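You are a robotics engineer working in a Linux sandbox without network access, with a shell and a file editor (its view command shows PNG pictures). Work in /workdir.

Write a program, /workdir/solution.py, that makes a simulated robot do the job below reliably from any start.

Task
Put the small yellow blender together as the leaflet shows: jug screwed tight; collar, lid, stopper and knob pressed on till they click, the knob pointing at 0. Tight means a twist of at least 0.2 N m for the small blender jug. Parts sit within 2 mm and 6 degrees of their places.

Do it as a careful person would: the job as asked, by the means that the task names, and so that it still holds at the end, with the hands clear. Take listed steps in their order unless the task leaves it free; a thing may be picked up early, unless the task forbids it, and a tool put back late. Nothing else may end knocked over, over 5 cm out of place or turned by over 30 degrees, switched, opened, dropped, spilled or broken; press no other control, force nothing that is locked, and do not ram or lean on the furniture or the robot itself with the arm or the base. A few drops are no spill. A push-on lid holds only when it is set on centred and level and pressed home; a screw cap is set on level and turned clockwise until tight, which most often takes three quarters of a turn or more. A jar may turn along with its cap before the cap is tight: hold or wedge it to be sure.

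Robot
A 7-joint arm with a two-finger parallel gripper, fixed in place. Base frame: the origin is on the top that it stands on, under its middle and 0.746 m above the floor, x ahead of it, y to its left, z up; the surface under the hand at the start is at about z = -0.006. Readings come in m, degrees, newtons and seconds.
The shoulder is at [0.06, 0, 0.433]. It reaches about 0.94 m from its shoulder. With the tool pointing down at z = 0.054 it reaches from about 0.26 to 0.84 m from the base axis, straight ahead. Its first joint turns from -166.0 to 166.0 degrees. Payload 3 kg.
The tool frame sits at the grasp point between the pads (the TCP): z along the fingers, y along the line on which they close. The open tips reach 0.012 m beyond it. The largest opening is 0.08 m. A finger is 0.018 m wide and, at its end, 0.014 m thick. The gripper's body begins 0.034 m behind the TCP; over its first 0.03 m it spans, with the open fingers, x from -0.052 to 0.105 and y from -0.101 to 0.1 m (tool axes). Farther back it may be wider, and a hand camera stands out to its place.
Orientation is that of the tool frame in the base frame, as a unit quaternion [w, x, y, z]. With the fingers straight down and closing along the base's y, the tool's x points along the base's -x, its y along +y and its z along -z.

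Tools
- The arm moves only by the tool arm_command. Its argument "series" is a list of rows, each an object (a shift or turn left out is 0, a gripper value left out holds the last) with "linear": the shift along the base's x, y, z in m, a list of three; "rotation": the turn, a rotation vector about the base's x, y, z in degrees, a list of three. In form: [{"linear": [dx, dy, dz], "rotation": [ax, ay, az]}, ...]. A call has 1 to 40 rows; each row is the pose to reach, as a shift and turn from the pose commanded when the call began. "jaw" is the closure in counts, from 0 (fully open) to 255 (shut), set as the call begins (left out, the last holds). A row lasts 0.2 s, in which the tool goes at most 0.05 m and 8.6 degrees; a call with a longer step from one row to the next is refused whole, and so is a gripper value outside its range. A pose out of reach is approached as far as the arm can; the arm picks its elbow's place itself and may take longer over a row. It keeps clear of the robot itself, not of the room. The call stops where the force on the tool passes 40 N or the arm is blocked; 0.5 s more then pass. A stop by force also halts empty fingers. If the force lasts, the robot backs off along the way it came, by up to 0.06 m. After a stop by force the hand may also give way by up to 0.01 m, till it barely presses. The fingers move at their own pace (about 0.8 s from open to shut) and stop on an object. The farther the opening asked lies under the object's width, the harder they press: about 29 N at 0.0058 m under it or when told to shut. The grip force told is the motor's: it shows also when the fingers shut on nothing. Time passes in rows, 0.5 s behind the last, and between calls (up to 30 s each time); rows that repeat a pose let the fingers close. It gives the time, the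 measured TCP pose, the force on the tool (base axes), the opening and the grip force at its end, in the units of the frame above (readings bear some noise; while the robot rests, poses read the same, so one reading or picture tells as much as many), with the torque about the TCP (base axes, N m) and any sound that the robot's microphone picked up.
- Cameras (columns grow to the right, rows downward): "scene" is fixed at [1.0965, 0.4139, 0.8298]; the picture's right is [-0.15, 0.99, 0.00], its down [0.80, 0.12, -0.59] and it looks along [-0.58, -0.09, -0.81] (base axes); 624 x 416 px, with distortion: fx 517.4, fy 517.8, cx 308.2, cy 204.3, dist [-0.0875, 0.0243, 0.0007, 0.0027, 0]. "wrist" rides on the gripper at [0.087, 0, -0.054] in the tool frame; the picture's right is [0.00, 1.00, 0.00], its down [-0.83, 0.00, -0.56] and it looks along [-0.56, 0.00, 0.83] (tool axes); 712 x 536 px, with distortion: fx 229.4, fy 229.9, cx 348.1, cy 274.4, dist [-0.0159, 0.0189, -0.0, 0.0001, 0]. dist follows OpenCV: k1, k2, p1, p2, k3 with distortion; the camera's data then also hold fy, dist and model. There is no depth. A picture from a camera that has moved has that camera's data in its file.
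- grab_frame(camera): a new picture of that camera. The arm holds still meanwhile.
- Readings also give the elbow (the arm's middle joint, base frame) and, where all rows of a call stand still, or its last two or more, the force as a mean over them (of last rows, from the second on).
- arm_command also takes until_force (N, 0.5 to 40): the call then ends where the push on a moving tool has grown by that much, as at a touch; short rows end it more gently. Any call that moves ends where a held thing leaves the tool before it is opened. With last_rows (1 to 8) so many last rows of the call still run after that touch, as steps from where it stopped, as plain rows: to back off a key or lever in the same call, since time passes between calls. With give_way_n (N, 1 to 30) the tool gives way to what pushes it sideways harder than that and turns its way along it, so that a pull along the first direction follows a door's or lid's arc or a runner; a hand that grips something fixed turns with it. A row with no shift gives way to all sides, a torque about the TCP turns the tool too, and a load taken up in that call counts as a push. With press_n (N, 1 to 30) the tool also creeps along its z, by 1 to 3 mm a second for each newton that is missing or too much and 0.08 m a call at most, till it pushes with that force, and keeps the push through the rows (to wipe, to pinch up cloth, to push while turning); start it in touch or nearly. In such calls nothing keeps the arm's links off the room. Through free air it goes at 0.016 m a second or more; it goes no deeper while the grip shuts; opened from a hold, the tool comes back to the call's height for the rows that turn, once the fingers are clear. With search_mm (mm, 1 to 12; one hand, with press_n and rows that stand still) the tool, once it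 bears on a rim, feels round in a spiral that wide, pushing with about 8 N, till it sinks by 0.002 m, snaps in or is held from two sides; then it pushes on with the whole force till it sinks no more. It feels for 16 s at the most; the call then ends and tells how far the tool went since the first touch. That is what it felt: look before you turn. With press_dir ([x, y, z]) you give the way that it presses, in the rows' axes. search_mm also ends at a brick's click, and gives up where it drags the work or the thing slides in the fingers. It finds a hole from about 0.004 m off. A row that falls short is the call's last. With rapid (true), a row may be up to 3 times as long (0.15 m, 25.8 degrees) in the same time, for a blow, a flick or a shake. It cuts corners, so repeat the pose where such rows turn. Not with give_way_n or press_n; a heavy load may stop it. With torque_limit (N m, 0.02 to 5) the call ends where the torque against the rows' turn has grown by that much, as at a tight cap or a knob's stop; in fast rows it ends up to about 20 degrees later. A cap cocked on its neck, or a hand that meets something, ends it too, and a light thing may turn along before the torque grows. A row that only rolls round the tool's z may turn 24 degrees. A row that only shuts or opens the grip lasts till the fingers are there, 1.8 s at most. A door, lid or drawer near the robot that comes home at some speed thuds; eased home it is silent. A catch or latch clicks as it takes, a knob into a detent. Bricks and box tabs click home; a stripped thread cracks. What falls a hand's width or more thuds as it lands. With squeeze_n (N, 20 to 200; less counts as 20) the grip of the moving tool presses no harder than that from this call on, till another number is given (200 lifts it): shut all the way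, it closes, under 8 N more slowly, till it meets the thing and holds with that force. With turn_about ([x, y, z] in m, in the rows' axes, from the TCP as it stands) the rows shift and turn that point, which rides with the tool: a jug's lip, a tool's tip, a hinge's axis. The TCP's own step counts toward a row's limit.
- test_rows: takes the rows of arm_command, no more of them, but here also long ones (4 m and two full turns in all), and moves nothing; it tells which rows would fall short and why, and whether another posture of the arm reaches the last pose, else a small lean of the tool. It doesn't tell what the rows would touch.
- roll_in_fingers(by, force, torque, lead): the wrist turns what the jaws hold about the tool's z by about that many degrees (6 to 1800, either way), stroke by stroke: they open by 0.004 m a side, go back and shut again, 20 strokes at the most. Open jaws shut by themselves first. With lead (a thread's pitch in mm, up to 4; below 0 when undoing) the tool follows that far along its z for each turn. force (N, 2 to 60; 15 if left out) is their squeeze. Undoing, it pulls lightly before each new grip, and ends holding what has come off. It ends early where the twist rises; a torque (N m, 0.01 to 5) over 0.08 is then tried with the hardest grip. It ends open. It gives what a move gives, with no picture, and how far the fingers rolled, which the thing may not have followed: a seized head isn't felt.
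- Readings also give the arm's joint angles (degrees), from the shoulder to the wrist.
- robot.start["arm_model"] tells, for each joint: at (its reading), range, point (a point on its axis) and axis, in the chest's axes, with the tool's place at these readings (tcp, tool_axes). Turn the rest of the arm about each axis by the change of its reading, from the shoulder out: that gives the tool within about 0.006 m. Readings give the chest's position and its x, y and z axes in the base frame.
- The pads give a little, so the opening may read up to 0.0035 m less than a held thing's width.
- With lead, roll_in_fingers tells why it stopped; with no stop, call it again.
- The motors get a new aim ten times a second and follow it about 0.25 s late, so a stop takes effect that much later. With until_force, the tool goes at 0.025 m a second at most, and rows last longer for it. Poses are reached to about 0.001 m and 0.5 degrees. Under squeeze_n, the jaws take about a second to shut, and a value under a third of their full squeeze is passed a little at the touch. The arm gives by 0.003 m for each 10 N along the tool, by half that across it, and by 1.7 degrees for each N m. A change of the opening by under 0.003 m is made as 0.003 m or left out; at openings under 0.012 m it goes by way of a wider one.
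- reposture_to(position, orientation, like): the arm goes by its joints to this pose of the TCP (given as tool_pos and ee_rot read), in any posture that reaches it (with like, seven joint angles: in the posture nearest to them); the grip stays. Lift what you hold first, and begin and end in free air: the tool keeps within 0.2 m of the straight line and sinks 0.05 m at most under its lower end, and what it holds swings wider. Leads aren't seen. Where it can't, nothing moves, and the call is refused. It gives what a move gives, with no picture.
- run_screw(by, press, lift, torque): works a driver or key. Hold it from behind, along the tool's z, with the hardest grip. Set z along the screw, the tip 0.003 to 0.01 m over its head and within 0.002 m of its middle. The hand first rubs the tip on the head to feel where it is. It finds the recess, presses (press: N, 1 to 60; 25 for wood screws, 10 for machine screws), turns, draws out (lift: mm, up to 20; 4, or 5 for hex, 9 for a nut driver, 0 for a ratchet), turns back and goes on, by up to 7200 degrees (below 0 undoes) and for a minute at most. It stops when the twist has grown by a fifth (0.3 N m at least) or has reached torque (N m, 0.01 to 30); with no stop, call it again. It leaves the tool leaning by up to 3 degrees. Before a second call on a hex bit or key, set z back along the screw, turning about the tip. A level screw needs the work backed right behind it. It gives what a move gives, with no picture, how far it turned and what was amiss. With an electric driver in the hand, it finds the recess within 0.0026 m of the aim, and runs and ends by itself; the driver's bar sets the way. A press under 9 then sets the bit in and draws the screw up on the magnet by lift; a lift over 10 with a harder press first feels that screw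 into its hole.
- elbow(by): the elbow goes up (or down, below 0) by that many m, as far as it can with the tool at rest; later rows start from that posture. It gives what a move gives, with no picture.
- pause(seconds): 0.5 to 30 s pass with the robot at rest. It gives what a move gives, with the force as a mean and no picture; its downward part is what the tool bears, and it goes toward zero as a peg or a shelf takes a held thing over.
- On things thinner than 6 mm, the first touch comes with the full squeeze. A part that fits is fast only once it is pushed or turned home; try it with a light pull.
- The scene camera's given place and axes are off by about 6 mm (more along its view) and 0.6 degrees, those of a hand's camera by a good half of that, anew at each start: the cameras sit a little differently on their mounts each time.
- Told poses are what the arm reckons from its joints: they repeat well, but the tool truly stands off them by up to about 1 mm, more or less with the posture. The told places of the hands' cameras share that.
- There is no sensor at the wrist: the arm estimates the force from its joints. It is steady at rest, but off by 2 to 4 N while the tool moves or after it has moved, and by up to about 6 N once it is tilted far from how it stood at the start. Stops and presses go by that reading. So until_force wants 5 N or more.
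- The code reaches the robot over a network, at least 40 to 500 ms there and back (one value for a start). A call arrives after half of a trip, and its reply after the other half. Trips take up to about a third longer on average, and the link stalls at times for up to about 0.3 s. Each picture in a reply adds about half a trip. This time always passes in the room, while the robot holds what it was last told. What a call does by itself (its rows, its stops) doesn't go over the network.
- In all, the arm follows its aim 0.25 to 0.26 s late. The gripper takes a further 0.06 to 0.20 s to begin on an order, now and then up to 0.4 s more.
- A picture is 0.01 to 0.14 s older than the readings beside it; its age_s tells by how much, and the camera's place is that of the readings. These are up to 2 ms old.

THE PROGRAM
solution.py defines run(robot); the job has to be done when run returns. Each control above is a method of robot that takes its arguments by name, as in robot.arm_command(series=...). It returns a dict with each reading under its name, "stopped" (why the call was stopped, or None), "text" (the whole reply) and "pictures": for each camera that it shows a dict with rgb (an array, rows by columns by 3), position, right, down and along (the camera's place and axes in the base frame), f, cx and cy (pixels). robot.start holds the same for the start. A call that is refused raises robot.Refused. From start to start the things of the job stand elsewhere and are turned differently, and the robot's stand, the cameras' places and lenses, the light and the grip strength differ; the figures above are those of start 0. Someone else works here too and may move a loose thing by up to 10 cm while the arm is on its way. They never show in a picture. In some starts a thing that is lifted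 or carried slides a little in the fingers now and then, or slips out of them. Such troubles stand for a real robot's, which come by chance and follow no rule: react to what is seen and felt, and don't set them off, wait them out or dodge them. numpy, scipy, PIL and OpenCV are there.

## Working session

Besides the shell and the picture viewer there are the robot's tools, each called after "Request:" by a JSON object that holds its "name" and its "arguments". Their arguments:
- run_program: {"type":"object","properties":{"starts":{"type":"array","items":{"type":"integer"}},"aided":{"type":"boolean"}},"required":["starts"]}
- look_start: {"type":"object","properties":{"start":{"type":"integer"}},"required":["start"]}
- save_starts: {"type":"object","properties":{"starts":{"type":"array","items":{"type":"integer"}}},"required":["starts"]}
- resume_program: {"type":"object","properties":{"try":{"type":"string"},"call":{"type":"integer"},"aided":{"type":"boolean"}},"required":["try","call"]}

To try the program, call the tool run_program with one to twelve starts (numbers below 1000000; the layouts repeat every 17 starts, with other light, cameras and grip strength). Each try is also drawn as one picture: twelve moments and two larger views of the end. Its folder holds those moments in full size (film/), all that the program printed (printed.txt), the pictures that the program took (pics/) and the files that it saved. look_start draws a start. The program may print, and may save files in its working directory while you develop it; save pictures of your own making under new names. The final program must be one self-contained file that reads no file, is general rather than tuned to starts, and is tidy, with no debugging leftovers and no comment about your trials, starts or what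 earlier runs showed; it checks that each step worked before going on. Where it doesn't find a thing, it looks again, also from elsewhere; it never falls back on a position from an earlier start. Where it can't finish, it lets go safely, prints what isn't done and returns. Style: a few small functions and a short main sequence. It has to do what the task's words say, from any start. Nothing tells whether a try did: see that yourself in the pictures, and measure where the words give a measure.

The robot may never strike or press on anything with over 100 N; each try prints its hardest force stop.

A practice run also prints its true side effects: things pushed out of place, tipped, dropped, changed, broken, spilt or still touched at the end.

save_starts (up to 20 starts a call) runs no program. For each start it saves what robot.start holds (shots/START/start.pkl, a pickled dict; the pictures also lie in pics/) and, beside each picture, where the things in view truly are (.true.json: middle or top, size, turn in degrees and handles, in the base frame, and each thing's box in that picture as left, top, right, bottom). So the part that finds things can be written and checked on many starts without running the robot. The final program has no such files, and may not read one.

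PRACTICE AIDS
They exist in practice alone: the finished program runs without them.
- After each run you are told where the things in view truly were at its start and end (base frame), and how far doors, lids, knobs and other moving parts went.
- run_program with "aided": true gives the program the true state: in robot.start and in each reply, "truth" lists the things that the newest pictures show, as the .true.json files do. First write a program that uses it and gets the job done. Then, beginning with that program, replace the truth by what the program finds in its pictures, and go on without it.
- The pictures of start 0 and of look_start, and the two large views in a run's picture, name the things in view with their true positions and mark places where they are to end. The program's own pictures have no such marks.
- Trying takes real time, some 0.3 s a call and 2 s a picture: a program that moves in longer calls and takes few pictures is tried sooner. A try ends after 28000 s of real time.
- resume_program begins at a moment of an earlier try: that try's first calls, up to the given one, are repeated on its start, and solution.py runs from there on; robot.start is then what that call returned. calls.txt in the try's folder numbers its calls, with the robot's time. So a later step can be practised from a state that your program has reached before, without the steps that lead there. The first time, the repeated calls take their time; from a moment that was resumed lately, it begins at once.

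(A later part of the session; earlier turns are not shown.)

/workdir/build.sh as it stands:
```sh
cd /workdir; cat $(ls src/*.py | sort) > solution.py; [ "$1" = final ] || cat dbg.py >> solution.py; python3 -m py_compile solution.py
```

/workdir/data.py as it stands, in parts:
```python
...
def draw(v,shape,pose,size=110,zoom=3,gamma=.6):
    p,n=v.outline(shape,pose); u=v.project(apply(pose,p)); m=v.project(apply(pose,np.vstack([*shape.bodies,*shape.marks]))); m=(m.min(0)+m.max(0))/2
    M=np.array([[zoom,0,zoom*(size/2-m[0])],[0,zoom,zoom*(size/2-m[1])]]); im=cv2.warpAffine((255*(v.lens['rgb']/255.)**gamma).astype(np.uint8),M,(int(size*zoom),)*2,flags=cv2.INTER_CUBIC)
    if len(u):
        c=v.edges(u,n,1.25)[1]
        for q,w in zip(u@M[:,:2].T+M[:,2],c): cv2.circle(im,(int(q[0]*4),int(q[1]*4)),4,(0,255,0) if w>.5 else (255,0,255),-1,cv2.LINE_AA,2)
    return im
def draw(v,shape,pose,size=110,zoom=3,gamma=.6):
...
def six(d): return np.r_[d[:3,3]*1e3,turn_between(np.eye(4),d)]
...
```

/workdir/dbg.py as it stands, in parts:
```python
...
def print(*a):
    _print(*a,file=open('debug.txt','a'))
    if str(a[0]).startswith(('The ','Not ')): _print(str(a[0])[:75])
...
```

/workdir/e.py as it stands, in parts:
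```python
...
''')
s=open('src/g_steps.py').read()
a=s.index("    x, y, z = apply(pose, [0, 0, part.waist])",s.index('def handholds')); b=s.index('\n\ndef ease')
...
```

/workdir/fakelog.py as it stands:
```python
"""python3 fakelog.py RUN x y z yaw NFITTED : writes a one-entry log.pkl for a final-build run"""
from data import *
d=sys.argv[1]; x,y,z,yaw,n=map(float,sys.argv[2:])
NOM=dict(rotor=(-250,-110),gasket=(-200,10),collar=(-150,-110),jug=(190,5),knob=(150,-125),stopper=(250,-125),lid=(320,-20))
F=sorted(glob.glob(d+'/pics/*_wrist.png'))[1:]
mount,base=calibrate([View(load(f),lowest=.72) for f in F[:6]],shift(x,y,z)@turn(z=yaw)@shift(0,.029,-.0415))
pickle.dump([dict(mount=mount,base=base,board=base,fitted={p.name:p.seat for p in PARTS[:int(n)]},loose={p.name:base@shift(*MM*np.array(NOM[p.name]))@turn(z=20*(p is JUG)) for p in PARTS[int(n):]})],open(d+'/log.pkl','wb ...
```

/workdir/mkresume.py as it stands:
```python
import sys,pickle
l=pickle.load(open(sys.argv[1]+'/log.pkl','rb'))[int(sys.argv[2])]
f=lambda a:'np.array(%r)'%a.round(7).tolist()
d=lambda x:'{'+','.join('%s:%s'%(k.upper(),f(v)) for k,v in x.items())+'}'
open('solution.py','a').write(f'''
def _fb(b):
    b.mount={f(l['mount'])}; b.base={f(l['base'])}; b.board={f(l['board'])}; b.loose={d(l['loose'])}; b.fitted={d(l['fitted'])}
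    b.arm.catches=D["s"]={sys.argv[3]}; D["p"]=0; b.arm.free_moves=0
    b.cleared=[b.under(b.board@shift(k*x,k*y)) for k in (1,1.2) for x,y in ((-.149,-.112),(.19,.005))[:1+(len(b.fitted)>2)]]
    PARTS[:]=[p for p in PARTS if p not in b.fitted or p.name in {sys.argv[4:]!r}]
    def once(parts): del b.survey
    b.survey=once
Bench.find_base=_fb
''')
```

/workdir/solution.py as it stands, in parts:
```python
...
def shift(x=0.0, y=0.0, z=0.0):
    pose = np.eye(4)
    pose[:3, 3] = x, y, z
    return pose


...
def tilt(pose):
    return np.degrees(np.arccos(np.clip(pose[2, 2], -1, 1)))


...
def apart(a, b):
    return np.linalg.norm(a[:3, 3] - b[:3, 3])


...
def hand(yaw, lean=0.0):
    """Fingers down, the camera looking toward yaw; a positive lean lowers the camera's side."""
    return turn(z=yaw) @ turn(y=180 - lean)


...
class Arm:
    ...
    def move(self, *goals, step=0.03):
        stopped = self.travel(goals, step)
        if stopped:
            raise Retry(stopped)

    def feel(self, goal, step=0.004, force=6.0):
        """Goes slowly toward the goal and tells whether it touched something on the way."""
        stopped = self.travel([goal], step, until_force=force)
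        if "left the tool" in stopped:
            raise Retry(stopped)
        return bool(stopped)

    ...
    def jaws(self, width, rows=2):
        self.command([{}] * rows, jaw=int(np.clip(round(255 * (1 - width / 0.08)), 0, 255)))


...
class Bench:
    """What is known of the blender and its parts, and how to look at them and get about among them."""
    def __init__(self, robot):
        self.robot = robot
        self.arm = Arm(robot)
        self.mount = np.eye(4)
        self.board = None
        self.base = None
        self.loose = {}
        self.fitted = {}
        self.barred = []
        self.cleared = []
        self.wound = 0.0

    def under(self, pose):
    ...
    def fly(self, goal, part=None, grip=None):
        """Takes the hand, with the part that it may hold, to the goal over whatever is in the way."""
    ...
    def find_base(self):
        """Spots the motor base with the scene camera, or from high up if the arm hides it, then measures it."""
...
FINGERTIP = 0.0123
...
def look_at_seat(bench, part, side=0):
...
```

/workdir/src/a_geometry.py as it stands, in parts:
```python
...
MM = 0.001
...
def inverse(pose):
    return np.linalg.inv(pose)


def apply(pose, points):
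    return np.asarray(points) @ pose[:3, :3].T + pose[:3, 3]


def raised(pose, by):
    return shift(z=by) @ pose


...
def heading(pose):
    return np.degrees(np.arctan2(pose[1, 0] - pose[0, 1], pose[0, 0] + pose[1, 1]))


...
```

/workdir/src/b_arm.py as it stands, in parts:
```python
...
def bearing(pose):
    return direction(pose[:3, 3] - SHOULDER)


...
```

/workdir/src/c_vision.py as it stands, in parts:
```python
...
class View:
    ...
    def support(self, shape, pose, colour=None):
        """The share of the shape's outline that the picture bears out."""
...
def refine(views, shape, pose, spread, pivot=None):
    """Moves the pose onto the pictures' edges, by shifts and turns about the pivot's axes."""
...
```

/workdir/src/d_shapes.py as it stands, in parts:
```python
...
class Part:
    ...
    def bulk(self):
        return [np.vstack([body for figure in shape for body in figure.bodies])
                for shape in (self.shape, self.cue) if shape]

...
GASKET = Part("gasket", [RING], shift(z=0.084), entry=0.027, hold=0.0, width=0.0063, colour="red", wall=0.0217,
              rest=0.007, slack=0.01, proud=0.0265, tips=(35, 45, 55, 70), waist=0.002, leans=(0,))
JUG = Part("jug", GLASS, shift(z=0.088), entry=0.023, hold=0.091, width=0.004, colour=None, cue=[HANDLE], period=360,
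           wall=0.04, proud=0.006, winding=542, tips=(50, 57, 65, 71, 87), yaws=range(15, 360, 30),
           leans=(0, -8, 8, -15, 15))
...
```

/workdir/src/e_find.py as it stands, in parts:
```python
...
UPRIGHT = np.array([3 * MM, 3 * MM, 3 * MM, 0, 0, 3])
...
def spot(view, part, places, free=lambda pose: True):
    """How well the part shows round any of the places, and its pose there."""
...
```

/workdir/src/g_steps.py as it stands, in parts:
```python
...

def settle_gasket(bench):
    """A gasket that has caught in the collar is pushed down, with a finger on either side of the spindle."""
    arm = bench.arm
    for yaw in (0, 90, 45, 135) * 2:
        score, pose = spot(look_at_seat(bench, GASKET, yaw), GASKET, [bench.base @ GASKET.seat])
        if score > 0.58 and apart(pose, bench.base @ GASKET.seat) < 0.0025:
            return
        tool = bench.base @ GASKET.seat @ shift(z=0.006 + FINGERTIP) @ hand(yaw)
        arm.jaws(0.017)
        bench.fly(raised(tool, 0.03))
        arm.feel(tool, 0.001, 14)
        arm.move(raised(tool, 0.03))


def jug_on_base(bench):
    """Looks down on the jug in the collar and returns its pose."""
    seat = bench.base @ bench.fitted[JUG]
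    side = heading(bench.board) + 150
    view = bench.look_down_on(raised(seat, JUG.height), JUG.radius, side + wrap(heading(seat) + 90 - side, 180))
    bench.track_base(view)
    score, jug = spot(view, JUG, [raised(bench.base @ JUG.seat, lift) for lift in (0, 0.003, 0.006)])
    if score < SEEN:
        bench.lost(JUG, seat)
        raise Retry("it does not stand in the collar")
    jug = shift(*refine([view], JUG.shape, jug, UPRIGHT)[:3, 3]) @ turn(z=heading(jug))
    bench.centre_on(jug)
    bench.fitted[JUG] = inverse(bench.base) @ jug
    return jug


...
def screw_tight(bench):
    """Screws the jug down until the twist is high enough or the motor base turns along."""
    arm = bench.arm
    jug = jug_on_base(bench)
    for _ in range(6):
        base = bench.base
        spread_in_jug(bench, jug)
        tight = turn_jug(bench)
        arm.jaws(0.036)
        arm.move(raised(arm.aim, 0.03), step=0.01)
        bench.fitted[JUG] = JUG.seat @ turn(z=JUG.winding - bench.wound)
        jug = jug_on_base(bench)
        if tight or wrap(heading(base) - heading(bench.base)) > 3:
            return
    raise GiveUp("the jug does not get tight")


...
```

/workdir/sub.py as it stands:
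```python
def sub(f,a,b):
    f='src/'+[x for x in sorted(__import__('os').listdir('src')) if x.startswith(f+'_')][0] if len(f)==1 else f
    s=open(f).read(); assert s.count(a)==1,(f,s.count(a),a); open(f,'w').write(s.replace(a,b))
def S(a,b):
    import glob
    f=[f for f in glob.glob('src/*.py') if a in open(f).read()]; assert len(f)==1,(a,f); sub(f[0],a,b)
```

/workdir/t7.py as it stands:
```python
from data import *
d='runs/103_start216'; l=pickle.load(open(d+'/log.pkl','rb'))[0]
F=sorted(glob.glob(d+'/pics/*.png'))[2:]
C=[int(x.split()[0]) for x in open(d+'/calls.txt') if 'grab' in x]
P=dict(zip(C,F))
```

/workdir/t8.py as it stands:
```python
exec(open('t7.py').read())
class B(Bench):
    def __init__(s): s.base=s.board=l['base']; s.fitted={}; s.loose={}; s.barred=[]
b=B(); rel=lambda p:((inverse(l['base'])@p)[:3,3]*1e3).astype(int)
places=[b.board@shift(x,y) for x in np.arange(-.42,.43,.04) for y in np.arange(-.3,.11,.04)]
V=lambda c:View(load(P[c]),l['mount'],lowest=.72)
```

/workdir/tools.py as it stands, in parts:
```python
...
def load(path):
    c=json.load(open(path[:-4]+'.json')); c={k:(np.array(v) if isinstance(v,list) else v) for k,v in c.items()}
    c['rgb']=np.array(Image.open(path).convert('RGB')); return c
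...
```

```bash
cd /workdir && python fakelog.py runs/104_start218 0.534 0.23 0.051 33 3; sed -i "s#runs/103_start216#runs/104_start218#" t7.py; cat > t9.py <<'EOF'
exec(open('t8.py').read())
W=[c for c in C[9:] if 'wrist' in P[c]]
R={c:rel(V(c).frame) for c in W}
print([(c,*R[c].tolist()) for c in W if 60<c<230])
ims=[]
G=[c for c in W if c>75 and c<170 and np.hypot(*R[c][:2])<40 and R[c][2]<235]
c=W[W.index(G[0])-1]; ims.append(cv2.resize(load(P[c])['rgb'][220:480,220:480],(300,300)))
for c in G:
    v=V(c); s,p=spot(v,GASKET,[l['base']@GASKET.seat]); q=p
    for _ in range(6): q=refine([v],GASKET.shape,q,np.array([MM,MM,2*MM,5,5,0]))
    print(c,round(s,2),rel(p),round(v.support(GASKET.shape,q),2),six(inverse(l['base'])@q).round(1))
    if c in (G[0],G[1],G[4],G[-1]): ims.append(draw(v,GASKET.shape,p,130,300/130))
for c in W:
  if R[c][2]>350 and c<225:
    v=V(c); s,p=spot(v,JUG,[raised(l['base']@JUG.seat,k) for k in (0,.003,.006)]); q=refine([v],JUG.shape,p,UPRIGHT); print(c,round(s,2),six(inverse(l['base'])@q)[:3].round(1),round(heading(inverse(l['base'])@p)))
cv2.imwrite('m.png',np.hstack(ims)[...,::-1])
EOF
python t9.py
```

```text
[(64, -89, -2, 217), (71, -22, -2, 240), (73, -219, 8, 153), (76, -290, -9, 107), (83, -90, -24, 202), (90, -23, -3, 218), (96, 3, -22, 217), (102, -14, -19, 217), (108, 20, -13, 218), (114, -23, -3, 217), (120, 3, -23, 216), (126, -13, -19, 218), (132, 18, -13, 218), (138, -23, -3, 217), (140, 129, -4, 263), (143, 105, -49, 210), (150, 97, 25, 291), (157, 5, -59, 353), (169, 51, -30, 353), (198, -8, -59, 354), (209, -12, -58, 352), (211, -59, -2, 332), (214, 351, -7, 175), (217, 262, -105, 115), (222, 166, -17, 175), (225, 154, -11, 121)]
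90 0.48 [ 0  0 84] 0.97 [ -0.   -1.5  94.5 -10.3   2.6   0.2]
96 0.44 [ 1  0 84] 0.98 [ 0.3 -0.5 90.1 -0.1  1.9  0.4]
102 0.44 [ 0  1 84] 0.86 [ 0.5 -0.5 90.7 -3.   2.3  0.9]
108 0.47 [ 0 -1 84] 0.96 [-0.1 -0.6 89.8 -0.2  1.8  0.8]
114 0.46 [ 0  0 84] 0.9 [ 0.6 -0.5 90.  -3.7  0.6  1.8]
120 0.43 [ 1  0 84] 0.95 [ 0.4 -0.4 89.8 -0.5  1.9  0.4]
126 0.43 [ 0  1 84] 0.86 [ 0.4 -0.4 90.3 -2.4  2.2  1.8]
132 0.4 [ 0  0 84] 0.95 [ 0.2 -0.4 89.6 -0.2  2.1  0.7]
138 0.45 [ 0  0 84] 0.93 [ 0.6 -0.3 89.7 -2.5 -0.3  1.9]
157 0.8 [ 0.1  0.2 94.5] -177
169 0.65 [ 0.   0.5 91.2] -123
198 0.75 [-0.1  0.5 88.3] -15
209 0.79 [-0.5  1.  88.4] -18
```

View /workdir/m.png

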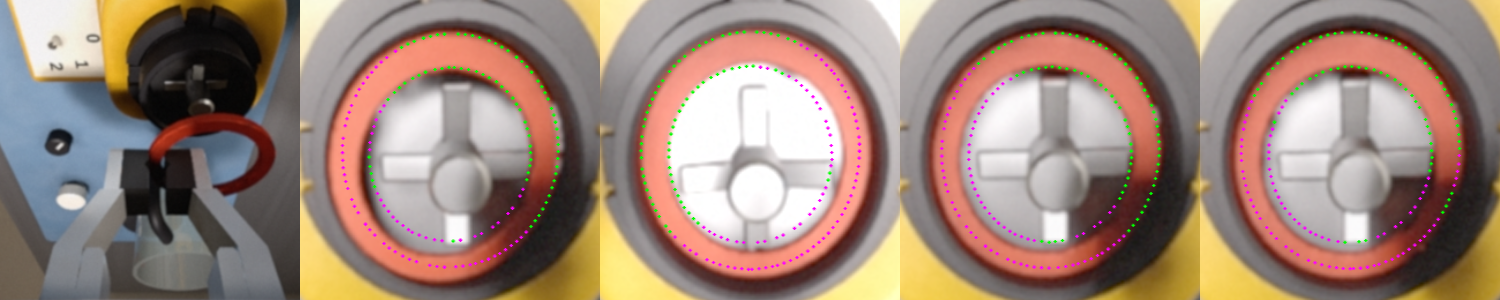

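```bash
cd /workdir && bash build.sh && python mkresume.py runs/104_start218 0 1 && cat >> solution.py <<'EOF'
def run(robot):
    bench=Bench(robot); bench.find_base(); arm=bench.arm
    for yaw,depth,force in ((0,.006,14),(90,.006,14),(45,.006,14),(90,-.002,22),(0,-.002,22),(45,-.002,22)):
        tool = bench.base @ GASKET.seat @ shift(z=depth + FINGERTIP) @ hand(yaw)
        arm.jaws(0.017); bench.fly(raised(tool, 0.035)); f0=arm.force.copy()
        t=arm.feel(tool, 0.001, force)
        z=(inverse(bench.base)@arm.pose)[2,3]-FINGERTIP; f=arm.force-f0
        arm.move(raised(tool, 0.035))
        v=look_at_seat(bench,GASKET,yaw); s,q=spot(v,GASKET,[bench.base@GASKET.seat])
        for _ in range(6): q=refine([v],GASKET.shape,q,np.array([MM,MM,2*MM,5,5,0]))
        print(yaw,t,round(z*1e3,1),f.round(1),round(s,2),((inverse(bench.base)@q)[:3,3]*1e3).round(1),round(tilt(q),1))
EOF
```

```text
(no output)
```

Request:
{"name": "resume_program", "arguments": {"try": "104_start218", "call": 95}}

```text
start 218: the program ran to its end; ended at 317 s after 36 calls; force stops 0; side effects: none; picture: runs/105_start218/film.png
truly, at the start (base frame, m): yellow motor base middle [0.534, 0.23, 0.051], turned 33.0 degrees; steel rotor middle [0.369, 0.026, 0.029], turned 33.0 degrees; rubber gasket middle [0.346, 0.153, 0.018], turned 33.0 degrees; screw collar middle [0.453, 0.08, 0.025], turned 45.0 degrees; small blender jug middle [0.663, 0.346, 0.067], turned 53.0 degrees; small jug lid middle [0.798, 0.412, 0.023], turned 33.0 degrees; white stopper middle [0.796, 0.286, 0.021], turned 33.0 degrees; speed knob middle [0.713, 0.231, 0.018], turned 83.0 degrees; blue drying board middle [0.546, 0.212, 0.009], turned 33.0 degrees
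truly, at the end (base frame, m): yellow motor base middle [0.535, 0.23, 0.051], turned 33.0 degrees; steel rotor middle [0.518, 0.254, 0.102], turned 36.0 degrees; rubber gasket middle [0.52, 0.254, 0.099], turned 30.0 degrees; screw collar middle [0.519, 0.254, 0.097], turned 33.0 degrees; small blender jug middle [0.663, 0.346, 0.067], turned 53.0 degrees; small jug lid middle [0.798, 0.412, 0.023], turned 33.0 degrees; white stopper middle [0.796, 0.286, 0.021], turned 33.0 degrees; speed knob middle [0.713, 0.231, 0.018], turned 83.0 degrees; blue drying board middle [0.546, 0.212, 0.009], turned 33.0 degrees; small blender leaflet middle [0.371, 0.479, 0.132], turned 34.0 degrees
```

```bash
cd /workdir && cat runs/105_start218/printed.txt; grep -E '^(0|90|45) (True|False)' runs/105_start218/debug.txt || tail -20 runs/105_start218/debug.txt | cut -c1-200; grep -n 'print' dbg.py | head -5 | cut -c1-160
```

```text
0 False 93.5 [-2.1 -1.1  8.2] 0.45 [ 0.4 -0.8 89.9] 2.0
90 True 95.3 [ 0.4 -2.3  1.6] 0.45 [ 0.4 -0.6 90.2] 2.9
45 False 94.5 [-3.  -0.8 10.3] 0.45 [ 0.5 -0.6 90.8] 3.5
90 True 95.4 [-1.   0.6  1.7] 0.43 [ 0.4 -0.5 90.2] 1.4
0 True 91.0 [0.8 0.  0.9] 0.57 [ 0.9 -0.5 87.3] 2.9
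45 True 94.9 [-0.1 -1.   5.2] 0.52 [ 1.  -0.3 87.4] 1.8
5:np.set_printoptions(precision=2,suppress=True,linewidth=200)
6:_print=print
7:def print(*a):
8:    _print(*a,file=open('debug.txt','a'))
9:    if str(a[0]).startswith(('The ','Not ')): _print(str(a[0])[:75])
```

```bash
cd /workdir && python - <<'EOF'
s=open('src/g_steps.py').read()
a=s.index('def settle_gasket('); b=s.index('def jug_on_base(')
s=s[:a]+'''def settle_gasket(bench):
    """A gasket that has caught in the collar is pushed down, with a finger on either side of the spindle."""
    arm = bench.arm
    for yaw in (0, 90, 45, 135, 20, 110, -20, 70):
        view = look_at_seat(bench, GASKET, yaw)
        seat = bench.base @ GASKET.seat
        score, pose = spot(view, GASKET, [raised(seat, lift) for lift in (0, 0.003, 0.006)])
        if score > 0.58 and apart(pose, seat) < 0.0038:
            return
        tool = seat @ shift(z=FINGERTIP - 0.002) @ hand(yaw)
        arm.jaws(0.017)
        bench.fly(raised(tool, 0.038))
        arm.feel(tool, 0.001, 22)
        arm.move(raised(tool, 0.038))


'''+s[b:]
open('src/g_steps.py','w').write(s)
EOF
bash build.sh final && awk 'length>120' solution.py | wc -l && cp solution.py final_v8.py && python -c "import solution"; awk '/^def look_at_seat/,/^def find_on_base/' src/g_steps.py
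```

```text
0
def look_at_seat(bench, part, side=0):
    if part is KNOB:
        bench.fly(bench.base @ shift(side / 6000, -0.11, 0.12) @ hand(90, 15))
        view = bench.look()
    else:
        top = raised(bench.base @ part.seat, part.height)
        view = bench.look_down_on(top, max(part.radius, 0.03), heading(bench.board) + side, 0.13)
    bench.track_base(view)
    return view


def check_seated(bench, part):
    """Looks, if need be from several sides, whether the part is in its seat, and returns its pose there."""
    for side in (0, 180, -90):
        view = look_at_seat(bench, part, side)
        score, pose = spot(view, part, [bench.base @ part.seat])
        if score > 0.3 and apart(pose, bench.base @ part.seat) < 0.012:
            if part in (JUG, LID, STOPPER):
                bench.centre_on(pose)
            return pose
    bench.lost(part, bench.base)
    raise Retry("it is not in its seat")


def find_on_base(bench, part):
```

Request:
{"name": "run_program", "arguments": {"starts": [218,216,228,229,230,231,232,233,234,235,236,237]}}

```text
start 218: the program ran to its end; ended at 580 s after 263 calls; force stops 0; side effects: none; picture: runs/106_start218/film.png
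truly, at the start (base frame, m): yellow motor base middle [0.534, 0.23, 0.051], turned 33.0 degrees; steel rotor middle [0.369, 0.026, 0.029], turned 33.0 degrees; rubber gasket middle [0.346, 0.153, 0.018], turned 33.0 degrees; screw collar middle [0.453, 0.08, 0.025], turned 45.0 degrees; small blender jug middle [0.663, 0.346, 0.067], turned 53.0 degrees; small jug lid middle [0.798, 0.412, 0.023], turned 33.0 degrees; white stopper middle [0.796, 0.286, 0.021], turned 33.0 degrees; speed knob middle [0.713, 0.231, 0.018], turned 83.0 degrees; blue drying board middle [0.546, 0.212, 0.009], turned 33.0 degrees
truly, at the end (base frame, m): yellow motor base middle [0.533, 0.229, 0.051], turned 32.0 degrees; steel rotor middle [0.518, 0.253, 0.102], turned 32.0 degrees; rubber gasket middle [0.517, 0.253, 0.095], turned 24.0 degrees; screw collar middle [0.518, 0.253, 0.097], turned 31.0 degrees; small blender jug middle [0.5, 0.242, 0.155], turned 32.0 degrees; small jug lid middle [0.518, 0.253, 0.218], turned 60.0 degrees; white stopper middle [0.518, 0.253, 0.233], turned 36.0 degrees; speed knob middle [0.565, 0.178, 0.059], turned 31.0 degrees; blue drying board middle [0.546, 0.212, 0.009], turned 33.0 degrees

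start 216: the program ran to its end; ended at 1039 s after 339 calls; force stops 0; side effects: none; picture: runs/106_start216/film.png
truly, at the start (base frame, m): yellow motor base middle [0.42, 0.381, 0.043], turned 50.0 degrees; steel rotor middle [0.321, 0.137, 0.02], turned 50.0 degrees; rubber gasket middle [0.261, 0.253, 0.01], turned 50.0 degrees; screw collar middle [0.385, 0.214, 0.016], turned 62.0 degrees; small blender jug middle [0.509, 0.529, 0.059], turned 70.0 degrees; small jug lid middle [0.619, 0.632, 0.014], turned 50.0 degrees; white stopper middle [0.654, 0.51, 0.013], turned 50.0 degrees; speed knob middle [0.59, 0.434, 0.01], turned 100.0 degrees; small blender leaflet middle [0.214, 0.594, 0.124], turned 54.0 degrees; blue drying board middle [0.436, 0.367, 0.001], turned 50.0 degrees
truly, at the end (base frame, m): yellow motor base middle [0.418, 0.379, 0.043], turned 48.0 degrees; steel rotor middle [0.396, 0.398, 0.093], turned 52.0 degrees; rubber gasket middle [0.396, 0.398, 0.087], turned 48.0 degrees; screw collar middle [0.397, 0.398, 0.088], turned 46.0 degrees; small blender jug middle [0.383, 0.383, 0.146], turned 48.0 degrees; small jug lid middle [0.397, 0.398, 0.209], turned 51.0 degrees; white stopper middle [0.397, 0.398, 0.225], turned 38.0 degrees; speed knob middle [0.463, 0.339, 0.05], turned 47.0 degrees; blue drying board middle [0.436, 0.367, 0.001], turned 50.0 degrees
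The collar: stopped in row 4: the held thing left the tool; the commanded pose is now the measured one

start 228: the program ran to its end; ended at 637 s after 273 calls; force stops 0; side effects: none; picture: runs/106_start228/film.png
truly, at the start (base frame, m): yellow motor base middle [0.44, -0.34, 0.046], turned -31.0 degrees; steel rotor middle [0.184, -0.283, 0.024], turned -31.0 degrees; rubber gasket middle [0.288, -0.205, 0.014], turned -31.0 degrees; screw collar middle [0.27, -0.334, 0.02], turned -19.0 degrees; small blender jug middle [0.601, -0.404, 0.062], turned -11.0 degrees; small jug lid middle [0.72, -0.496, 0.018], turned -31.0 degrees; white stopper middle [0.606, -0.55, 0.016], turned -31.0 degrees; speed knob middle [0.52, -0.499, 0.013], turned 19.0 degrees; blue drying board middle [0.43, -0.359, 0.004], turned -31.0 degrees
truly, at the end (base frame, m): yellow motor base middle [0.44, -0.339, 0.046], turned -32.0 degrees; steel rotor middle [0.456, -0.314, 0.097], turned -47.0 degrees; rubber gasket middle [0.455, -0.314, 0.091], turned -35.0 degrees; screw collar middle [0.455, -0.315, 0.092], turned -35.0 degrees; small blender jug middle [0.438, -0.304, 0.15], turned -32.0 degrees; small jug lid middle [0.455, -0.315, 0.213], turned -31.0 degrees; white stopper middle [0.455, -0.315, 0.229], turned -21.0 degrees; speed knob middle [0.408, -0.39, 0.054], turned -31.0 degrees; blue drying board middle [0.43, -0.358, 0.004], turned -31.0 degrees; small blender leaflet middle [0.557, -0.076, 0.127], turned -43.0 degrees
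The rotor: stopped in row 15: the held thing left the tool; the commanded pose is now the measured one

start 229: the program ran to its end; ended at 546 s after 254 calls; force stops 0; side effects: none; picture: runs/106_start229/film.png
truly, at the start (base frame, m): yellow motor base middle [0.433, 0.366, 0.042], turned 49.0 degrees; steel rotor middle [0.329, 0.125, 0.02], turned 49.0 degrees; rubber gasket middle [0.272, 0.242, 0.009], turned 49.0 degrees; screw collar middle [0.395, 0.2, 0.016], turned 61.0 degrees; small blender jug middle [0.525, 0.512, 0.058], turned 69.0 degrees; small jug lid middle [0.637, 0.612, 0.014], turned 49.0 degrees; white stopper middle [0.67, 0.491, 0.012], turned 49.0 degrees; speed knob middle [0.604, 0.415, 0.009], turned 99.0 degrees; blue drying board middle [0.449, 0.352, 0.0], turned 49.0 degrees
truly, at the end (base frame, m): yellow motor base middle [0.432, 0.365, 0.042], turned 47.0 degrees; steel rotor middle [0.41, 0.385, 0.093], turned 49.0 degrees; rubber gasket middle [0.411, 0.385, 0.087], turned 101.0 degrees; screw collar middle [0.411, 0.384, 0.088], turned 45.0 degrees; small blender jug middle [0.397, 0.369, 0.146], turned 48.0 degrees; small jug lid middle [0.411, 0.384, 0.209], turned 54.0 degrees; white stopper middle [0.411, 0.384, 0.224], turned 39.0 degrees; speed knob middle [0.476, 0.324, 0.05], turned 47.0 degrees; blue drying board middle [0.449, 0.352, 0.0], turned 49.0 degrees

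start 230: the program ran to its end; ended at 668 s after 278 calls; force stops 0; side effects: none; picture: runs/106_start230/film.png
truly, at the start (base frame, m): yellow motor base middle [0.417, 0.386, 0.047], turned 53.0 degrees; steel rotor middle [0.329, 0.138, 0.024], turned 53.0 degrees; rubber gasket middle [0.264, 0.251, 0.014], turned 53.0 degrees; screw collar middle [0.39, 0.218, 0.02], turned 65.0 degrees; small blender jug middle [0.499, 0.538, 0.063], turned 73.0 degrees; small jug lid middle [0.604, 0.646, 0.018], turned 53.0 degrees; white stopper middle [0.645, 0.526, 0.017], turned 53.0 degrees; speed knob middle [0.584, 0.447, 0.014], turned 103.0 degrees; small blender leaflet middle [0.215, 0.583, 0.128], turned 57.0 degrees; blue drying board middle [0.433, 0.373, 0.005], turned 53.0 degrees
truly, at the end (base frame, m): yellow motor base middle [0.416, 0.385, 0.047], turned 52.0 degrees; steel rotor middle [0.393, 0.404, 0.097], turned 42.0 degrees; rubber gasket middle [0.394, 0.404, 0.091], turned 48.0 degrees; screw collar middle [0.393, 0.403, 0.092], turned 49.0 degrees; small blender jug middle [0.38, 0.387, 0.151], turned 51.0 degrees; small jug lid middle [0.393, 0.403, 0.213], turned 76.0 degrees; white stopper middle [0.393, 0.403, 0.229], turned 41.0 degrees; speed knob middle [0.463, 0.348, 0.054], turned 52.0 degrees; blue drying board middle [0.433, 0.373, 0.005], turned 53.0 degrees; small blender leaflet middle [0.215, 0.583, 0.128], turned 57.0 degrees
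The lid: stopped in row 7: the held thing left the tool; the commanded pose is now the measured one

start 231: the program ran to its end; ended at 596 s after 270 calls; force stops 0; side effects: none; picture: runs/106_start231/film.png
truly, at the start (base frame, m): yellow motor base middle [0.497, 0.294, 0.047], turned 39.0 degrees; steel rotor middle [0.353, 0.075, 0.024], turned 39.0 degrees; rubber gasket middle [0.317, 0.199, 0.014], turned 39.0 degrees; screw collar middle [0.431, 0.137, 0.02], turned 51.0 degrees; small blender jug middle [0.613, 0.422, 0.063], turned 59.0 degrees; small jug lid middle [0.741, 0.502, 0.018], turned 39.0 degrees; white stopper middle [0.752, 0.377, 0.017], turned 39.0 degrees; speed knob middle [0.674, 0.314, 0.014], turned 89.0 degrees; blue drying board middle [0.51, 0.278, 0.005], turned 39.0 degrees; small blender leaflet middle [0.313, 0.535, 0.128], turned 46.0 degrees
truly, at the end (base frame, m): yellow motor base middle [0.497, 0.294, 0.047], turned 38.0 degrees; steel rotor middle [0.48, 0.317, 0.097], turned 12.0 degrees; rubber gasket middle [0.478, 0.317, 0.091], turned -30.0 degrees; screw collar middle [0.479, 0.317, 0.092], turned 36.0 degrees; small blender jug middle [0.463, 0.304, 0.15], turned 38.0 degrees; small jug lid middle [0.479, 0.317, 0.213], turned 33.0 degrees; white stopper middle [0.479, 0.317, 0.229], turned 31.0 degrees; speed knob middle [0.534, 0.247, 0.054], turned 39.0 degrees; blue drying board middle [0.51, 0.278, 0.005], turned 39.0 degrees
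The rotor: stopped in row 14: the held thing left the tool; the commanded pose is now the measured one

start 232: the program ran to its end; ended at 584 s after 249 calls; force stops 0; side effects: none; picture: runs/106_start232/film.png
truly, at the start (base frame, m): yellow motor base middle [0.532, 0.242, 0.047], turned 29.0 degrees; steel rotor middle [0.354, 0.048, 0.025], turned 29.0 degrees; rubber gasket middle [0.339, 0.177, 0.014], turned 29.0 degrees; screw collar middle [0.441, 0.097, 0.021], turned 41.0 degrees; small blender jug middle [0.668, 0.349, 0.063], turned 49.0 degrees; small jug lid middle [0.807, 0.406, 0.019], turned 29.0 degrees; white stopper middle [0.797, 0.281, 0.017], turned 29.0 degrees; speed knob middle [0.71, 0.232, 0.014], turned 79.0 degrees; blue drying board middle [0.543, 0.223, 0.005], turned 29.0 degrees; small blender leaflet middle [0.382, 0.466, 0.128], turned 32.0 degrees
truly, at the end (base frame, m): yellow motor base middle [0.531, 0.24, 0.047], turned 28.0 degrees; steel rotor middle [0.517, 0.267, 0.098], turned 26.0 degrees; rubber gasket middle [0.517, 0.265, 0.091], turned 24.0 degrees; screw collar middle [0.518, 0.266, 0.093], turned 26.0 degrees; small blender jug middle [0.499, 0.256, 0.151], turned 28.0 degrees; small jug lid middle [0.518, 0.266, 0.214], turned 33.0 degrees; white stopper middle [0.518, 0.266, 0.229], turned 33.0 degrees; speed knob middle [0.559, 0.187, 0.055], turned 29.0 degrees; blue drying board middle [0.543, 0.223, 0.005], turned 29.0 degrees; small blender leaflet middle [0.382, 0.466, 0.128], turned 32.0 degrees

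start 233: the program ran to its end; ended at 524 s after 248 calls; force stops 0; side effects: none; picture: runs/106_start233/film.png
truly, at the start (base frame, m): yellow motor base middle [0.42, 0.381, 0.051], turned 50.0 degrees; steel rotor middle [0.321, 0.137, 0.029], turned 50.0 degrees; rubber gasket middle [0.261, 0.253, 0.018], turned 50.0 degrees; screw collar middle [0.385, 0.214, 0.025], turned 62.0 degrees; small blender jug middle [0.509, 0.529, 0.067], turned 70.0 degrees; small jug lid middle [0.619, 0.631, 0.023], turned 50.0 degrees; white stopper middle [0.654, 0.51, 0.021], turned 50.0 degrees; speed knob middle [0.59, 0.434, 0.018], turned 100.0 degrees; small blender leaflet middle [0.214, 0.594, 0.132], turned 54.0 degrees; blue drying board middle [0.436, 0.367, 0.009], turned 50.0 degrees
truly, at the end (base frame, m): yellow motor base middle [0.419, 0.379, 0.051], turned 49.0 degrees; steel rotor middle [0.397, 0.398, 0.102], turned 53.0 degrees; rubber gasket middle [0.398, 0.397, 0.095], turned 53.0 degrees; screw collar middle [0.397, 0.398, 0.097], turned 47.0 degrees; small blender jug middle [0.384, 0.382, 0.155], turned 51.0 degrees; small jug lid middle [0.397, 0.398, 0.218], turned 57.0 degrees; white stopper middle [0.397, 0.398, 0.234], turned 40.0 degrees; speed knob middle [0.464, 0.34, 0.059], turned 47.0 degrees; blue drying board middle [0.436, 0.367, 0.009], turned 50.0 degrees

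start 234: the program ran to its end; ended at 856 s after 299 calls; force stops 0; side effects: none; picture: runs/106_start234/film.png
truly, at the start (base frame, m): yellow motor base middle [0.362, 0.429, 0.047], turned 59.0 degrees; steel rotor middle [0.303, 0.173, 0.024], turned 59.0 degrees; rubber gasket middle [0.226, 0.278, 0.014], turned 59.0 degrees; screw collar middle [0.355, 0.259, 0.02], turned 71.0 degrees; small blender jug middle [0.427, 0.59, 0.063], turned 79.0 degrees; small jug lid middle [0.519, 0.709, 0.018], turned 59.0 degrees; white stopper middle [0.573, 0.595, 0.017], turned 59.0 degrees; speed knob middle [0.522, 0.509, 0.014], turned 109.0 degrees; small blender leaflet middle [0.087, 0.581, 0.128], turned 59.0 degrees; blue drying board middle [0.38, 0.419, 0.005], turned 59.0 degrees
truly, at the end (base frame, m): yellow motor base middle [0.362, 0.43, 0.047], turned 59.0 degrees; steel rotor middle [0.336, 0.445, 0.097], turned 59.0 degrees; rubber gasket middle [0.338, 0.444, 0.096], turned 58.0 degrees; screw collar middle [0.337, 0.444, 0.092], turned 59.0 degrees; small blender jug middle [0.366, 0.221, 0.063], turned 121.0 degrees; small jug lid middle [0.519, 0.709, 0.018], turned 59.0 degrees; white stopper middle [0.633, 0.623, 0.017], turned 25.0 degrees; speed knob middle [0.522, 0.509, 0.014], turned 109.0 degrees; blue drying board middle [0.38, 0.419, 0.005], turned 59.0 degrees
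The jug: it did not go into its seat
The jug: stopped in row 18: the held thing left the tool; the commanded pose is now the measured one
The jug: it did not go into its seat
The jug: it did not go into its seat
The jug: it has been moved
The jug: it did not go into its seat
The jug: it did not go into its seat
Not done: jug, lid, stopper, knob (the jug would not go on)

start 235: the program ran to its end; ended at 677 s after 286 calls; force stops 0; side effects: none; picture: runs/106_start235/film.png
truly, at the start (base frame, m): yellow motor base middle [0.535, 0.23, 0.043], turned 33.0 degrees; steel rotor middle [0.369, 0.026, 0.021], turned 33.0 degrees; rubber gasket middle [0.346, 0.153, 0.01], turned 33.0 degrees; screw collar middle [0.453, 0.08, 0.017], turned 45.0 degrees; small blender jug middle [0.663, 0.346, 0.059], turned 53.0 degrees; small jug lid middle [0.798, 0.412, 0.015], turned 33.0 degrees; white stopper middle [0.796, 0.286, 0.013], turned 33.0 degrees; speed knob middle [0.713, 0.231, 0.01], turned 83.0 degrees; blue drying board middle [0.546, 0.212, 0.001], turned 33.0 degrees
truly, at the end (base frame, m): yellow motor base middle [0.533, 0.228, 0.043], turned 32.0 degrees; steel rotor middle [0.517, 0.252, 0.094], turned 34.0 degrees; rubber gasket middle [0.517, 0.252, 0.087], turned 35.0 degrees; screw collar middle [0.518, 0.252, 0.089], turned 31.0 degrees; small blender jug middle [0.501, 0.241, 0.147], turned 32.0 degrees; small jug lid middle [0.518, 0.252, 0.21], turned 61.0 degrees; white stopper middle [0.518, 0.252, 0.225], turned 36.0 degrees; speed knob middle [0.565, 0.177, 0.051], turned 33.0 degrees; blue drying board middle [0.546, 0.212, 0.001], turned 33.0 degrees
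The lid: stopped in row 14: the held thing left the tool; the commanded pose is now the measured one
The lid: it has been moved

start 236: the program ran to its end; ended at 593 s after 254 calls; force stops 0; side effects: none; picture: runs/106_start236/film.png
truly, at the start (base frame, m): yellow motor base middle [0.48, 0.294, 0.043], turned 41.0 degrees; steel rotor middle [0.344, 0.069, 0.02], turned 41.0 degrees; rubber gasket middle [0.304, 0.193, 0.01], turned 41.0 degrees; screw collar middle [0.42, 0.135, 0.016], turned 53.0 degrees; small blender jug middle [0.591, 0.427, 0.059], turned 61.0 degrees; small jug lid middle [0.716, 0.511, 0.014], turned 41.0 degrees; white stopper middle [0.732, 0.386, 0.013], turned 41.0 degrees; speed knob middle [0.656, 0.32, 0.01], turned 91.0 degrees; small blender leaflet middle [0.249, 0.485, 0.124], turned 39.0 degrees
truly, at the end (base frame, m): yellow motor base middle [0.479, 0.294, 0.043], turned 40.0 degrees; steel rotor middle [0.46, 0.317, 0.093], turned 35.0 degrees; rubber gasket middle [0.46, 0.316, 0.087], turned 35.0 degrees; screw collar middle [0.46, 0.317, 0.088], turned 38.0 degrees; small blender jug middle [0.445, 0.303, 0.146], turned 41.0 degrees; small jug lid middle [0.46, 0.317, 0.209], turned 40.0 degrees; white stopper middle [0.46, 0.317, 0.225], turned 35.0 degrees; speed knob middle [0.518, 0.249, 0.05], turned 42.0 degrees; blue drying board middle [0.494, 0.279, 0.001], turned 41.0 degrees

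start 237: the program ran to its end; ended at 519 s after 250 calls; force stops 0; side effects: none; picture: runs/106_start237/film.png
truly, at the start (base frame, m): yellow motor base middle [0.488, 0.317, 0.045], turned 41.0 degrees; steel rotor middle [0.354, 0.091, 0.023], turned 41.0 degrees; rubber gasket middle [0.312, 0.214, 0.013], turned 41.0 degrees; screw collar middle [0.429, 0.157, 0.019], turned 53.0 degrees; small blender jug middle [0.598, 0.45, 0.061], turned 61.0 degrees; small jug lid middle [0.722, 0.535, 0.017], turned 41.0 degrees; white stopper middle [0.739, 0.41, 0.015], turned 41.0 degrees; speed knob middle [0.664, 0.344, 0.012], turned 91.0 degrees; blue drying board middle [0.502, 0.301, 0.003], turned 41.0 degrees
truly, at the end (base frame, m): yellow motor base middle [0.488, 0.316, 0.045], turned 40.0 degrees; steel rotor middle [0.469, 0.339, 0.096], turned 36.0 degrees; rubber gasket middle [0.469, 0.338, 0.09], turned 39.0 degrees; screw collar middle [0.469, 0.338, 0.091], turned 38.0 degrees; small blender jug middle [0.453, 0.325, 0.149], turned 41.0 degrees; small jug lid middle [0.469, 0.338, 0.212], turned 40.0 degrees; white stopper middle [0.469, 0.338, 0.228], turned 40.0 degrees; speed knob middle [0.527, 0.27, 0.053], turned 41.0 degrees; blue drying board middle [0.502, 0.301, 0.003], turned 41.0 degrees
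```

```bash
cd /workdir && python fakelog.py runs/106_start234 0.362 0.429 0.047 59 3; sed -i "s#runs/104_start218#runs/106_start234#" t7.py; cat > t9.py <<'EOF'
exec(open('t8.py').read())
W=[c for c in C[9:] if 'wrist' in P[c] and c<170]
R={c:rel(V(c).frame) for c in W}
print([(c,*R[c].tolist()) for c in W if 60<c<170])
ims=[]
G=[c for c in W if c>75 and np.hypot(*R[c][:2])<40 and R[c][2]<235]
for c in G:
    v=V(c); s,p=spot(v,GASKET,[raised(l['base']@GASKET.seat,k) for k in (0,.003,.006)]); q=p
    for _ in range(6): q=refine([v],GASKET.shape,q,np.array([MM,MM,2*MM,5,5,0]))
    print(c,round(s,2),rel(p),round(v.support(GASKET.shape,q),2),six(inverse(l['base'])@q).round(1), round(apply(inverse(l['base'])@q,GASKET.bulk[0])[:,2].max()*1e3,1))
    if c in (G[0],G[len(G)//2],G[-1]): ims.append(draw(v,GASKET.shape,p,130,300/130))
cv2.imwrite('m.png',np.hstack(ims)[...,::-1])
EOF
python t9.py
```

```text
[(61, -83, 1, 215), (68, -17, 0, 238), (70, -214, 11, 159), (73, -282, -12, 105), (80, -83, -20, 201), (87, -17, 1, 216), (89, -17, 1, 216), (91, 136, 0, 263), (94, 104, 42, 209), (101, 71, -61, 291), (105, 71, -62, 291), (109, 71, -61, 291), (118, 135, 2, 264), (121, 103, 38, 209), (128, 71, -61, 292), (132, 71, -61, 291), (137, 71, -61, 292), (144, 137, 0, 264), (146, 76, -3, 263), (149, 35, 6, 209), (156, -17, -93, 292), (160, -17, -92, 292), (164, -17, -93, 291)]
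87 0.77 [ 0  0 84] 0.9 [-0.4 -0.7 87.   4.1  7.6 -1.2] 94.5
89 0.77 [ 0  0 84] 0.88 [-0.3 -0.7 86.8  3.7  7.6 -1.6] 94.4Traceback (most recent call last):
  File "/workdir/t9.py", line 9, in <module>
    for _ in range(6): q=refine([v],GASKET.shape,q,np.array([MM,MM,2*MM,5,5,0]))
                         ~~~~~~^^^^^^^^^^^^^^^^^^^^^^^^^^^^^^^^^^^^^^^^^^^^^^^^^
  File "src/c_vision.py", line 205, in refine
    pivot = shift(*pose[:3, 3]) if pivot is None else pivot
                   ~~~~^^^^^^^
TypeError: 'NoneType' object is not subscriptable
```

View /workdir/m.png

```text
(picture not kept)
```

```bash
cd /workdir && python - <<'EOF'
s=open('src/g_steps.py').read()
a=s.index('def settle_gasket('); b=s.index('def jug_on_base(')
s=s[:a]+'''def gasket_lies_low(bench, side):
    """Whether it seems so from this side; a gasket that leans looks flat from where it is highest."""
    view = look_at_seat(bench, GASKET, side)
    seat = bench.base @ GASKET.seat
    score, pose = spot(view, GASKET, [raised(seat, lift) for lift in (0, 0.003, 0.006)])
    return score > 0.58 and apart(pose, seat) < 0.0038


def push_down(bench, tool, opening, rise):
    arm = bench.arm
    arm.jaws(opening)
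    bench.fly(raised(tool, rise))
    arm.feel(tool, 0.001, 22)
    arm.move(raised(tool, rise))


def settle_gasket(bench):
    """A gasket that has caught in the collar is pushed down, with a finger on either side of the spindle."""
    for yaw in (0, 90, 45, 135, 20, 110, -20, 70):
        if all(gasket_lies_low(bench, side) for side in (0, 120, -120)):
            return
        bench.gasket_caught = True
        push_down(bench, bench.base @ GASKET.seat @ shift(z=FINGERTIP - 0.002) @ hand(yaw), 0.017, 0.038)


'''+s[b:]
open('src/g_steps.py','w').write(s)
from sub import S
S("        self.wound = 0.0\n","        self.gasket_caught = False\n        self.wound = 0.0\n")
S("""    jug = jug_on_base(bench)
    for _ in range(6):
""","""    jug = jug_on_base(bench)
    if bench.gasket_caught:
        on_rim = raised(bench.base @ JUG.seat, JUG.height + FINGERTIP)
        push_down(bench, shift(*on_rim[:3, 3]) @ hand(bearing(jug) + 90), 0.072, 0.025)
    for _ in range(6):
""")
EOF
grep -n '^ROLL_RANGE' src/b_arm.py; bash build.sh && python mkresume.py runs/106_start234 0 1 gasket && echo 'PARTS[:]=[GASKET,JUG]
_g=gasket_lies_low
def gasket_lies_low(b,s):
    r=_g(b,s); print("LOW",s,r); return r' >> solution.py
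```

```text
4:ROLL_RANGE = (-112.0, 202.0)
```

Request:
{"name": "resume_program", "arguments": {"try": "106_start234", "call": 86}}

```text
start 234: the program ran to its end; ended at 347 s after 61 calls; force stops 0; side effects: none; picture: runs/107_start234/film.png
truly, at the start (base frame, m): yellow motor base middle [0.362, 0.429, 0.047], turned 59.0 degrees; steel rotor middle [0.303, 0.173, 0.024], turned 59.0 degrees; rubber gasket middle [0.226, 0.278, 0.014], turned 59.0 degrees; screw collar middle [0.355, 0.259, 0.02], turned 71.0 degrees; small blender jug middle [0.427, 0.59, 0.063], turned 79.0 degrees; small jug lid middle [0.519, 0.709, 0.018], turned 59.0 degrees; white stopper middle [0.573, 0.595, 0.017], turned 59.0 degrees; speed knob middle [0.522, 0.509, 0.014], turned 109.0 degrees; small blender leaflet middle [0.087, 0.581, 0.128], turned 59.0 degrees; blue drying board middle [0.38, 0.419, 0.005], turned 59.0 degrees
truly, at the end (base frame, m): yellow motor base middle [0.359, 0.424, 0.047], turned 49.0 degrees; steel rotor middle [0.336, 0.444, 0.097], turned 46.0 degrees; rubber gasket middle [0.336, 0.444, 0.093], turned 24.0 degrees; screw collar middle [0.337, 0.444, 0.092], turned 46.0 degrees; small blender jug middle [0.328, 0.462, 0.153], turned -64.0 degrees; small jug lid middle [0.519, 0.709, 0.018], turned 59.0 degrees; white stopper middle [0.573, 0.595, 0.017], turned 59.0 degrees; speed knob middle [0.522, 0.509, 0.014], turned 109.0 degrees; blue drying board middle [0.38, 0.419, 0.005], turned 59.0 degrees; small blender leaflet middle [0.087, 0.581, 0.128], turned 59.0 degrees
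catches 1 pops 1
```

```bash
cd /workdir && grep LOW runs/107_start234/debug.txt | tr '\n' ';'; bash build.sh && python mkresume.py runs/103_start216 0 1 gasket && echo 'PARTS[:]=[GASKET,JUG]
_g=gasket_lies_low
def gasket_lies_low(b,s):
    r=_g(b,s); print("LOW",s,r); return r' >> solution.py
```

```text
LOW 0 True;LOW 120 False;LOW 0 True;LOW 120 True;LOW -120 True;
```

Request:
{"name": "resume_program", "arguments": {"try": "103_start216", "call": 100}}

```text
start 216: the program ran to its end; ended at 529 s after 121 calls; force stops 0; side effects: none; picture: runs/108_start216/film.png
truly, at the start (base frame, m): yellow motor base middle [0.42, 0.381, 0.043], turned 50.0 degrees; steel rotor middle [0.321, 0.137, 0.02], turned 50.0 degrees; rubber gasket middle [0.261, 0.253, 0.01], turned 50.0 degrees; screw collar middle [0.385, 0.214, 0.016], turned 62.0 degrees; small blender jug middle [0.509, 0.529, 0.059], turned 70.0 degrees; small jug lid middle [0.619, 0.632, 0.014], turned 50.0 degrees; white stopper middle [0.654, 0.51, 0.013], turned 50.0 degrees; speed knob middle [0.59, 0.434, 0.01], turned 100.0 degrees; small blender leaflet middle [0.214, 0.594, 0.124], turned 54.0 degrees; blue drying board middle [0.436, 0.367, 0.001], turned 50.0 degrees
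truly, at the end (base frame, m): yellow motor base middle [0.418, 0.38, 0.043], turned 48.0 degrees; steel rotor middle [0.396, 0.398, 0.093], turned 48.0 degrees; rubber gasket middle [0.397, 0.399, 0.087], turned 139.0 degrees; screw collar middle [0.396, 0.399, 0.088], turned 47.0 degrees; small blender jug middle [0.383, 0.384, 0.146], turned 49.0 degrees; small jug lid middle [0.619, 0.632, 0.014], turned 50.0 degrees; white stopper middle [0.654, 0.511, 0.013], turned 50.0 degrees; speed knob middle [0.59, 0.434, 0.01], turned 100.0 degrees; blue drying board middle [0.436, 0.368, 0.001], turned 50.0 degrees; small blender leaflet middle [0.214, 0.594, 0.124], turned 54.0 degrees
catches 1 pops 1
```

```bash
cd /workdir && tail -22 runs/107_start234/debug.txt | cut -c1-170; grep LOW runs/108_start216/debug.txt | tr '\n' ';'
```

```text
  fly [ 92.  37. -33. 116.  34.  36. -23.] 0.505 0
  inspect 0.81 [ 0.15 -0.59 -0.69] base [ 0.1  -0.15 -0.09]
  fly [ 80.  54. -31.  75.  29.  59. -19.] 0.655 0
  spot [239 #6] jug 0.80 [190.27   4.15   0.  ] 0
  fly [ 87.  55. -32.  84.  30.  50. -16.] 0.627 3
  hold 0.0043 45.0 3
[261 #7] JUG yaw 3 lean 2 open 0.0043 F 45 dz 0.0
  fly [  54.   12.   -1.  134.    5.   34. -177.] 0.429 3
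  in hand [-0.26 -0.01 -0.61] [-0.19 -0.22 -2.15] 0.0043
  touch h 197.3 short 5.9 [ 0.12 -0.68]
  fly [ 67.   6.  -6. 131.   2.  43. -91.] 0.442 0
  jug on base [  -0.      0.      6.73 -176.87] base [-0.49 -0.43 -0.11]
  fly [ 68.  13. -10. 133.   4.  34. -93.] 0.436 0
    heard pop t 295.6 rows 26 ['until_force']
    heard snap t 296.7 rows 2 []
  fly [  53.   13.    5.  133.   -2.   34. -198.] 0.436 0
  rim 0.0513 [2.0, 1.5, 3.7] 199
   stroke 306 [0.15 0.18 0.16 0.16] [ 0.  -0.9  1.8]
  fly [  71.    2.  -11.  136.    1.   41. -146.] 0.418 0
  jug on base [   0.     -0.      3.28 -113.73] base [-1.09 -0.18 -9.96]
  fly [ 85.  14. -27. 126.  10.  42.  -8.] 0.468 0
  inspect 0.39 [   3.31    0.08 -111.28] base [ -1.68   0.61 -10.1 ]
LOW 0 False;LOW 0 False;LOW 0 False;LOW 0 False;LOW 0 False;LOW 0 True;LOW 120 True;LOW -120 False;LOW 0 False;LOW 0 False;
```

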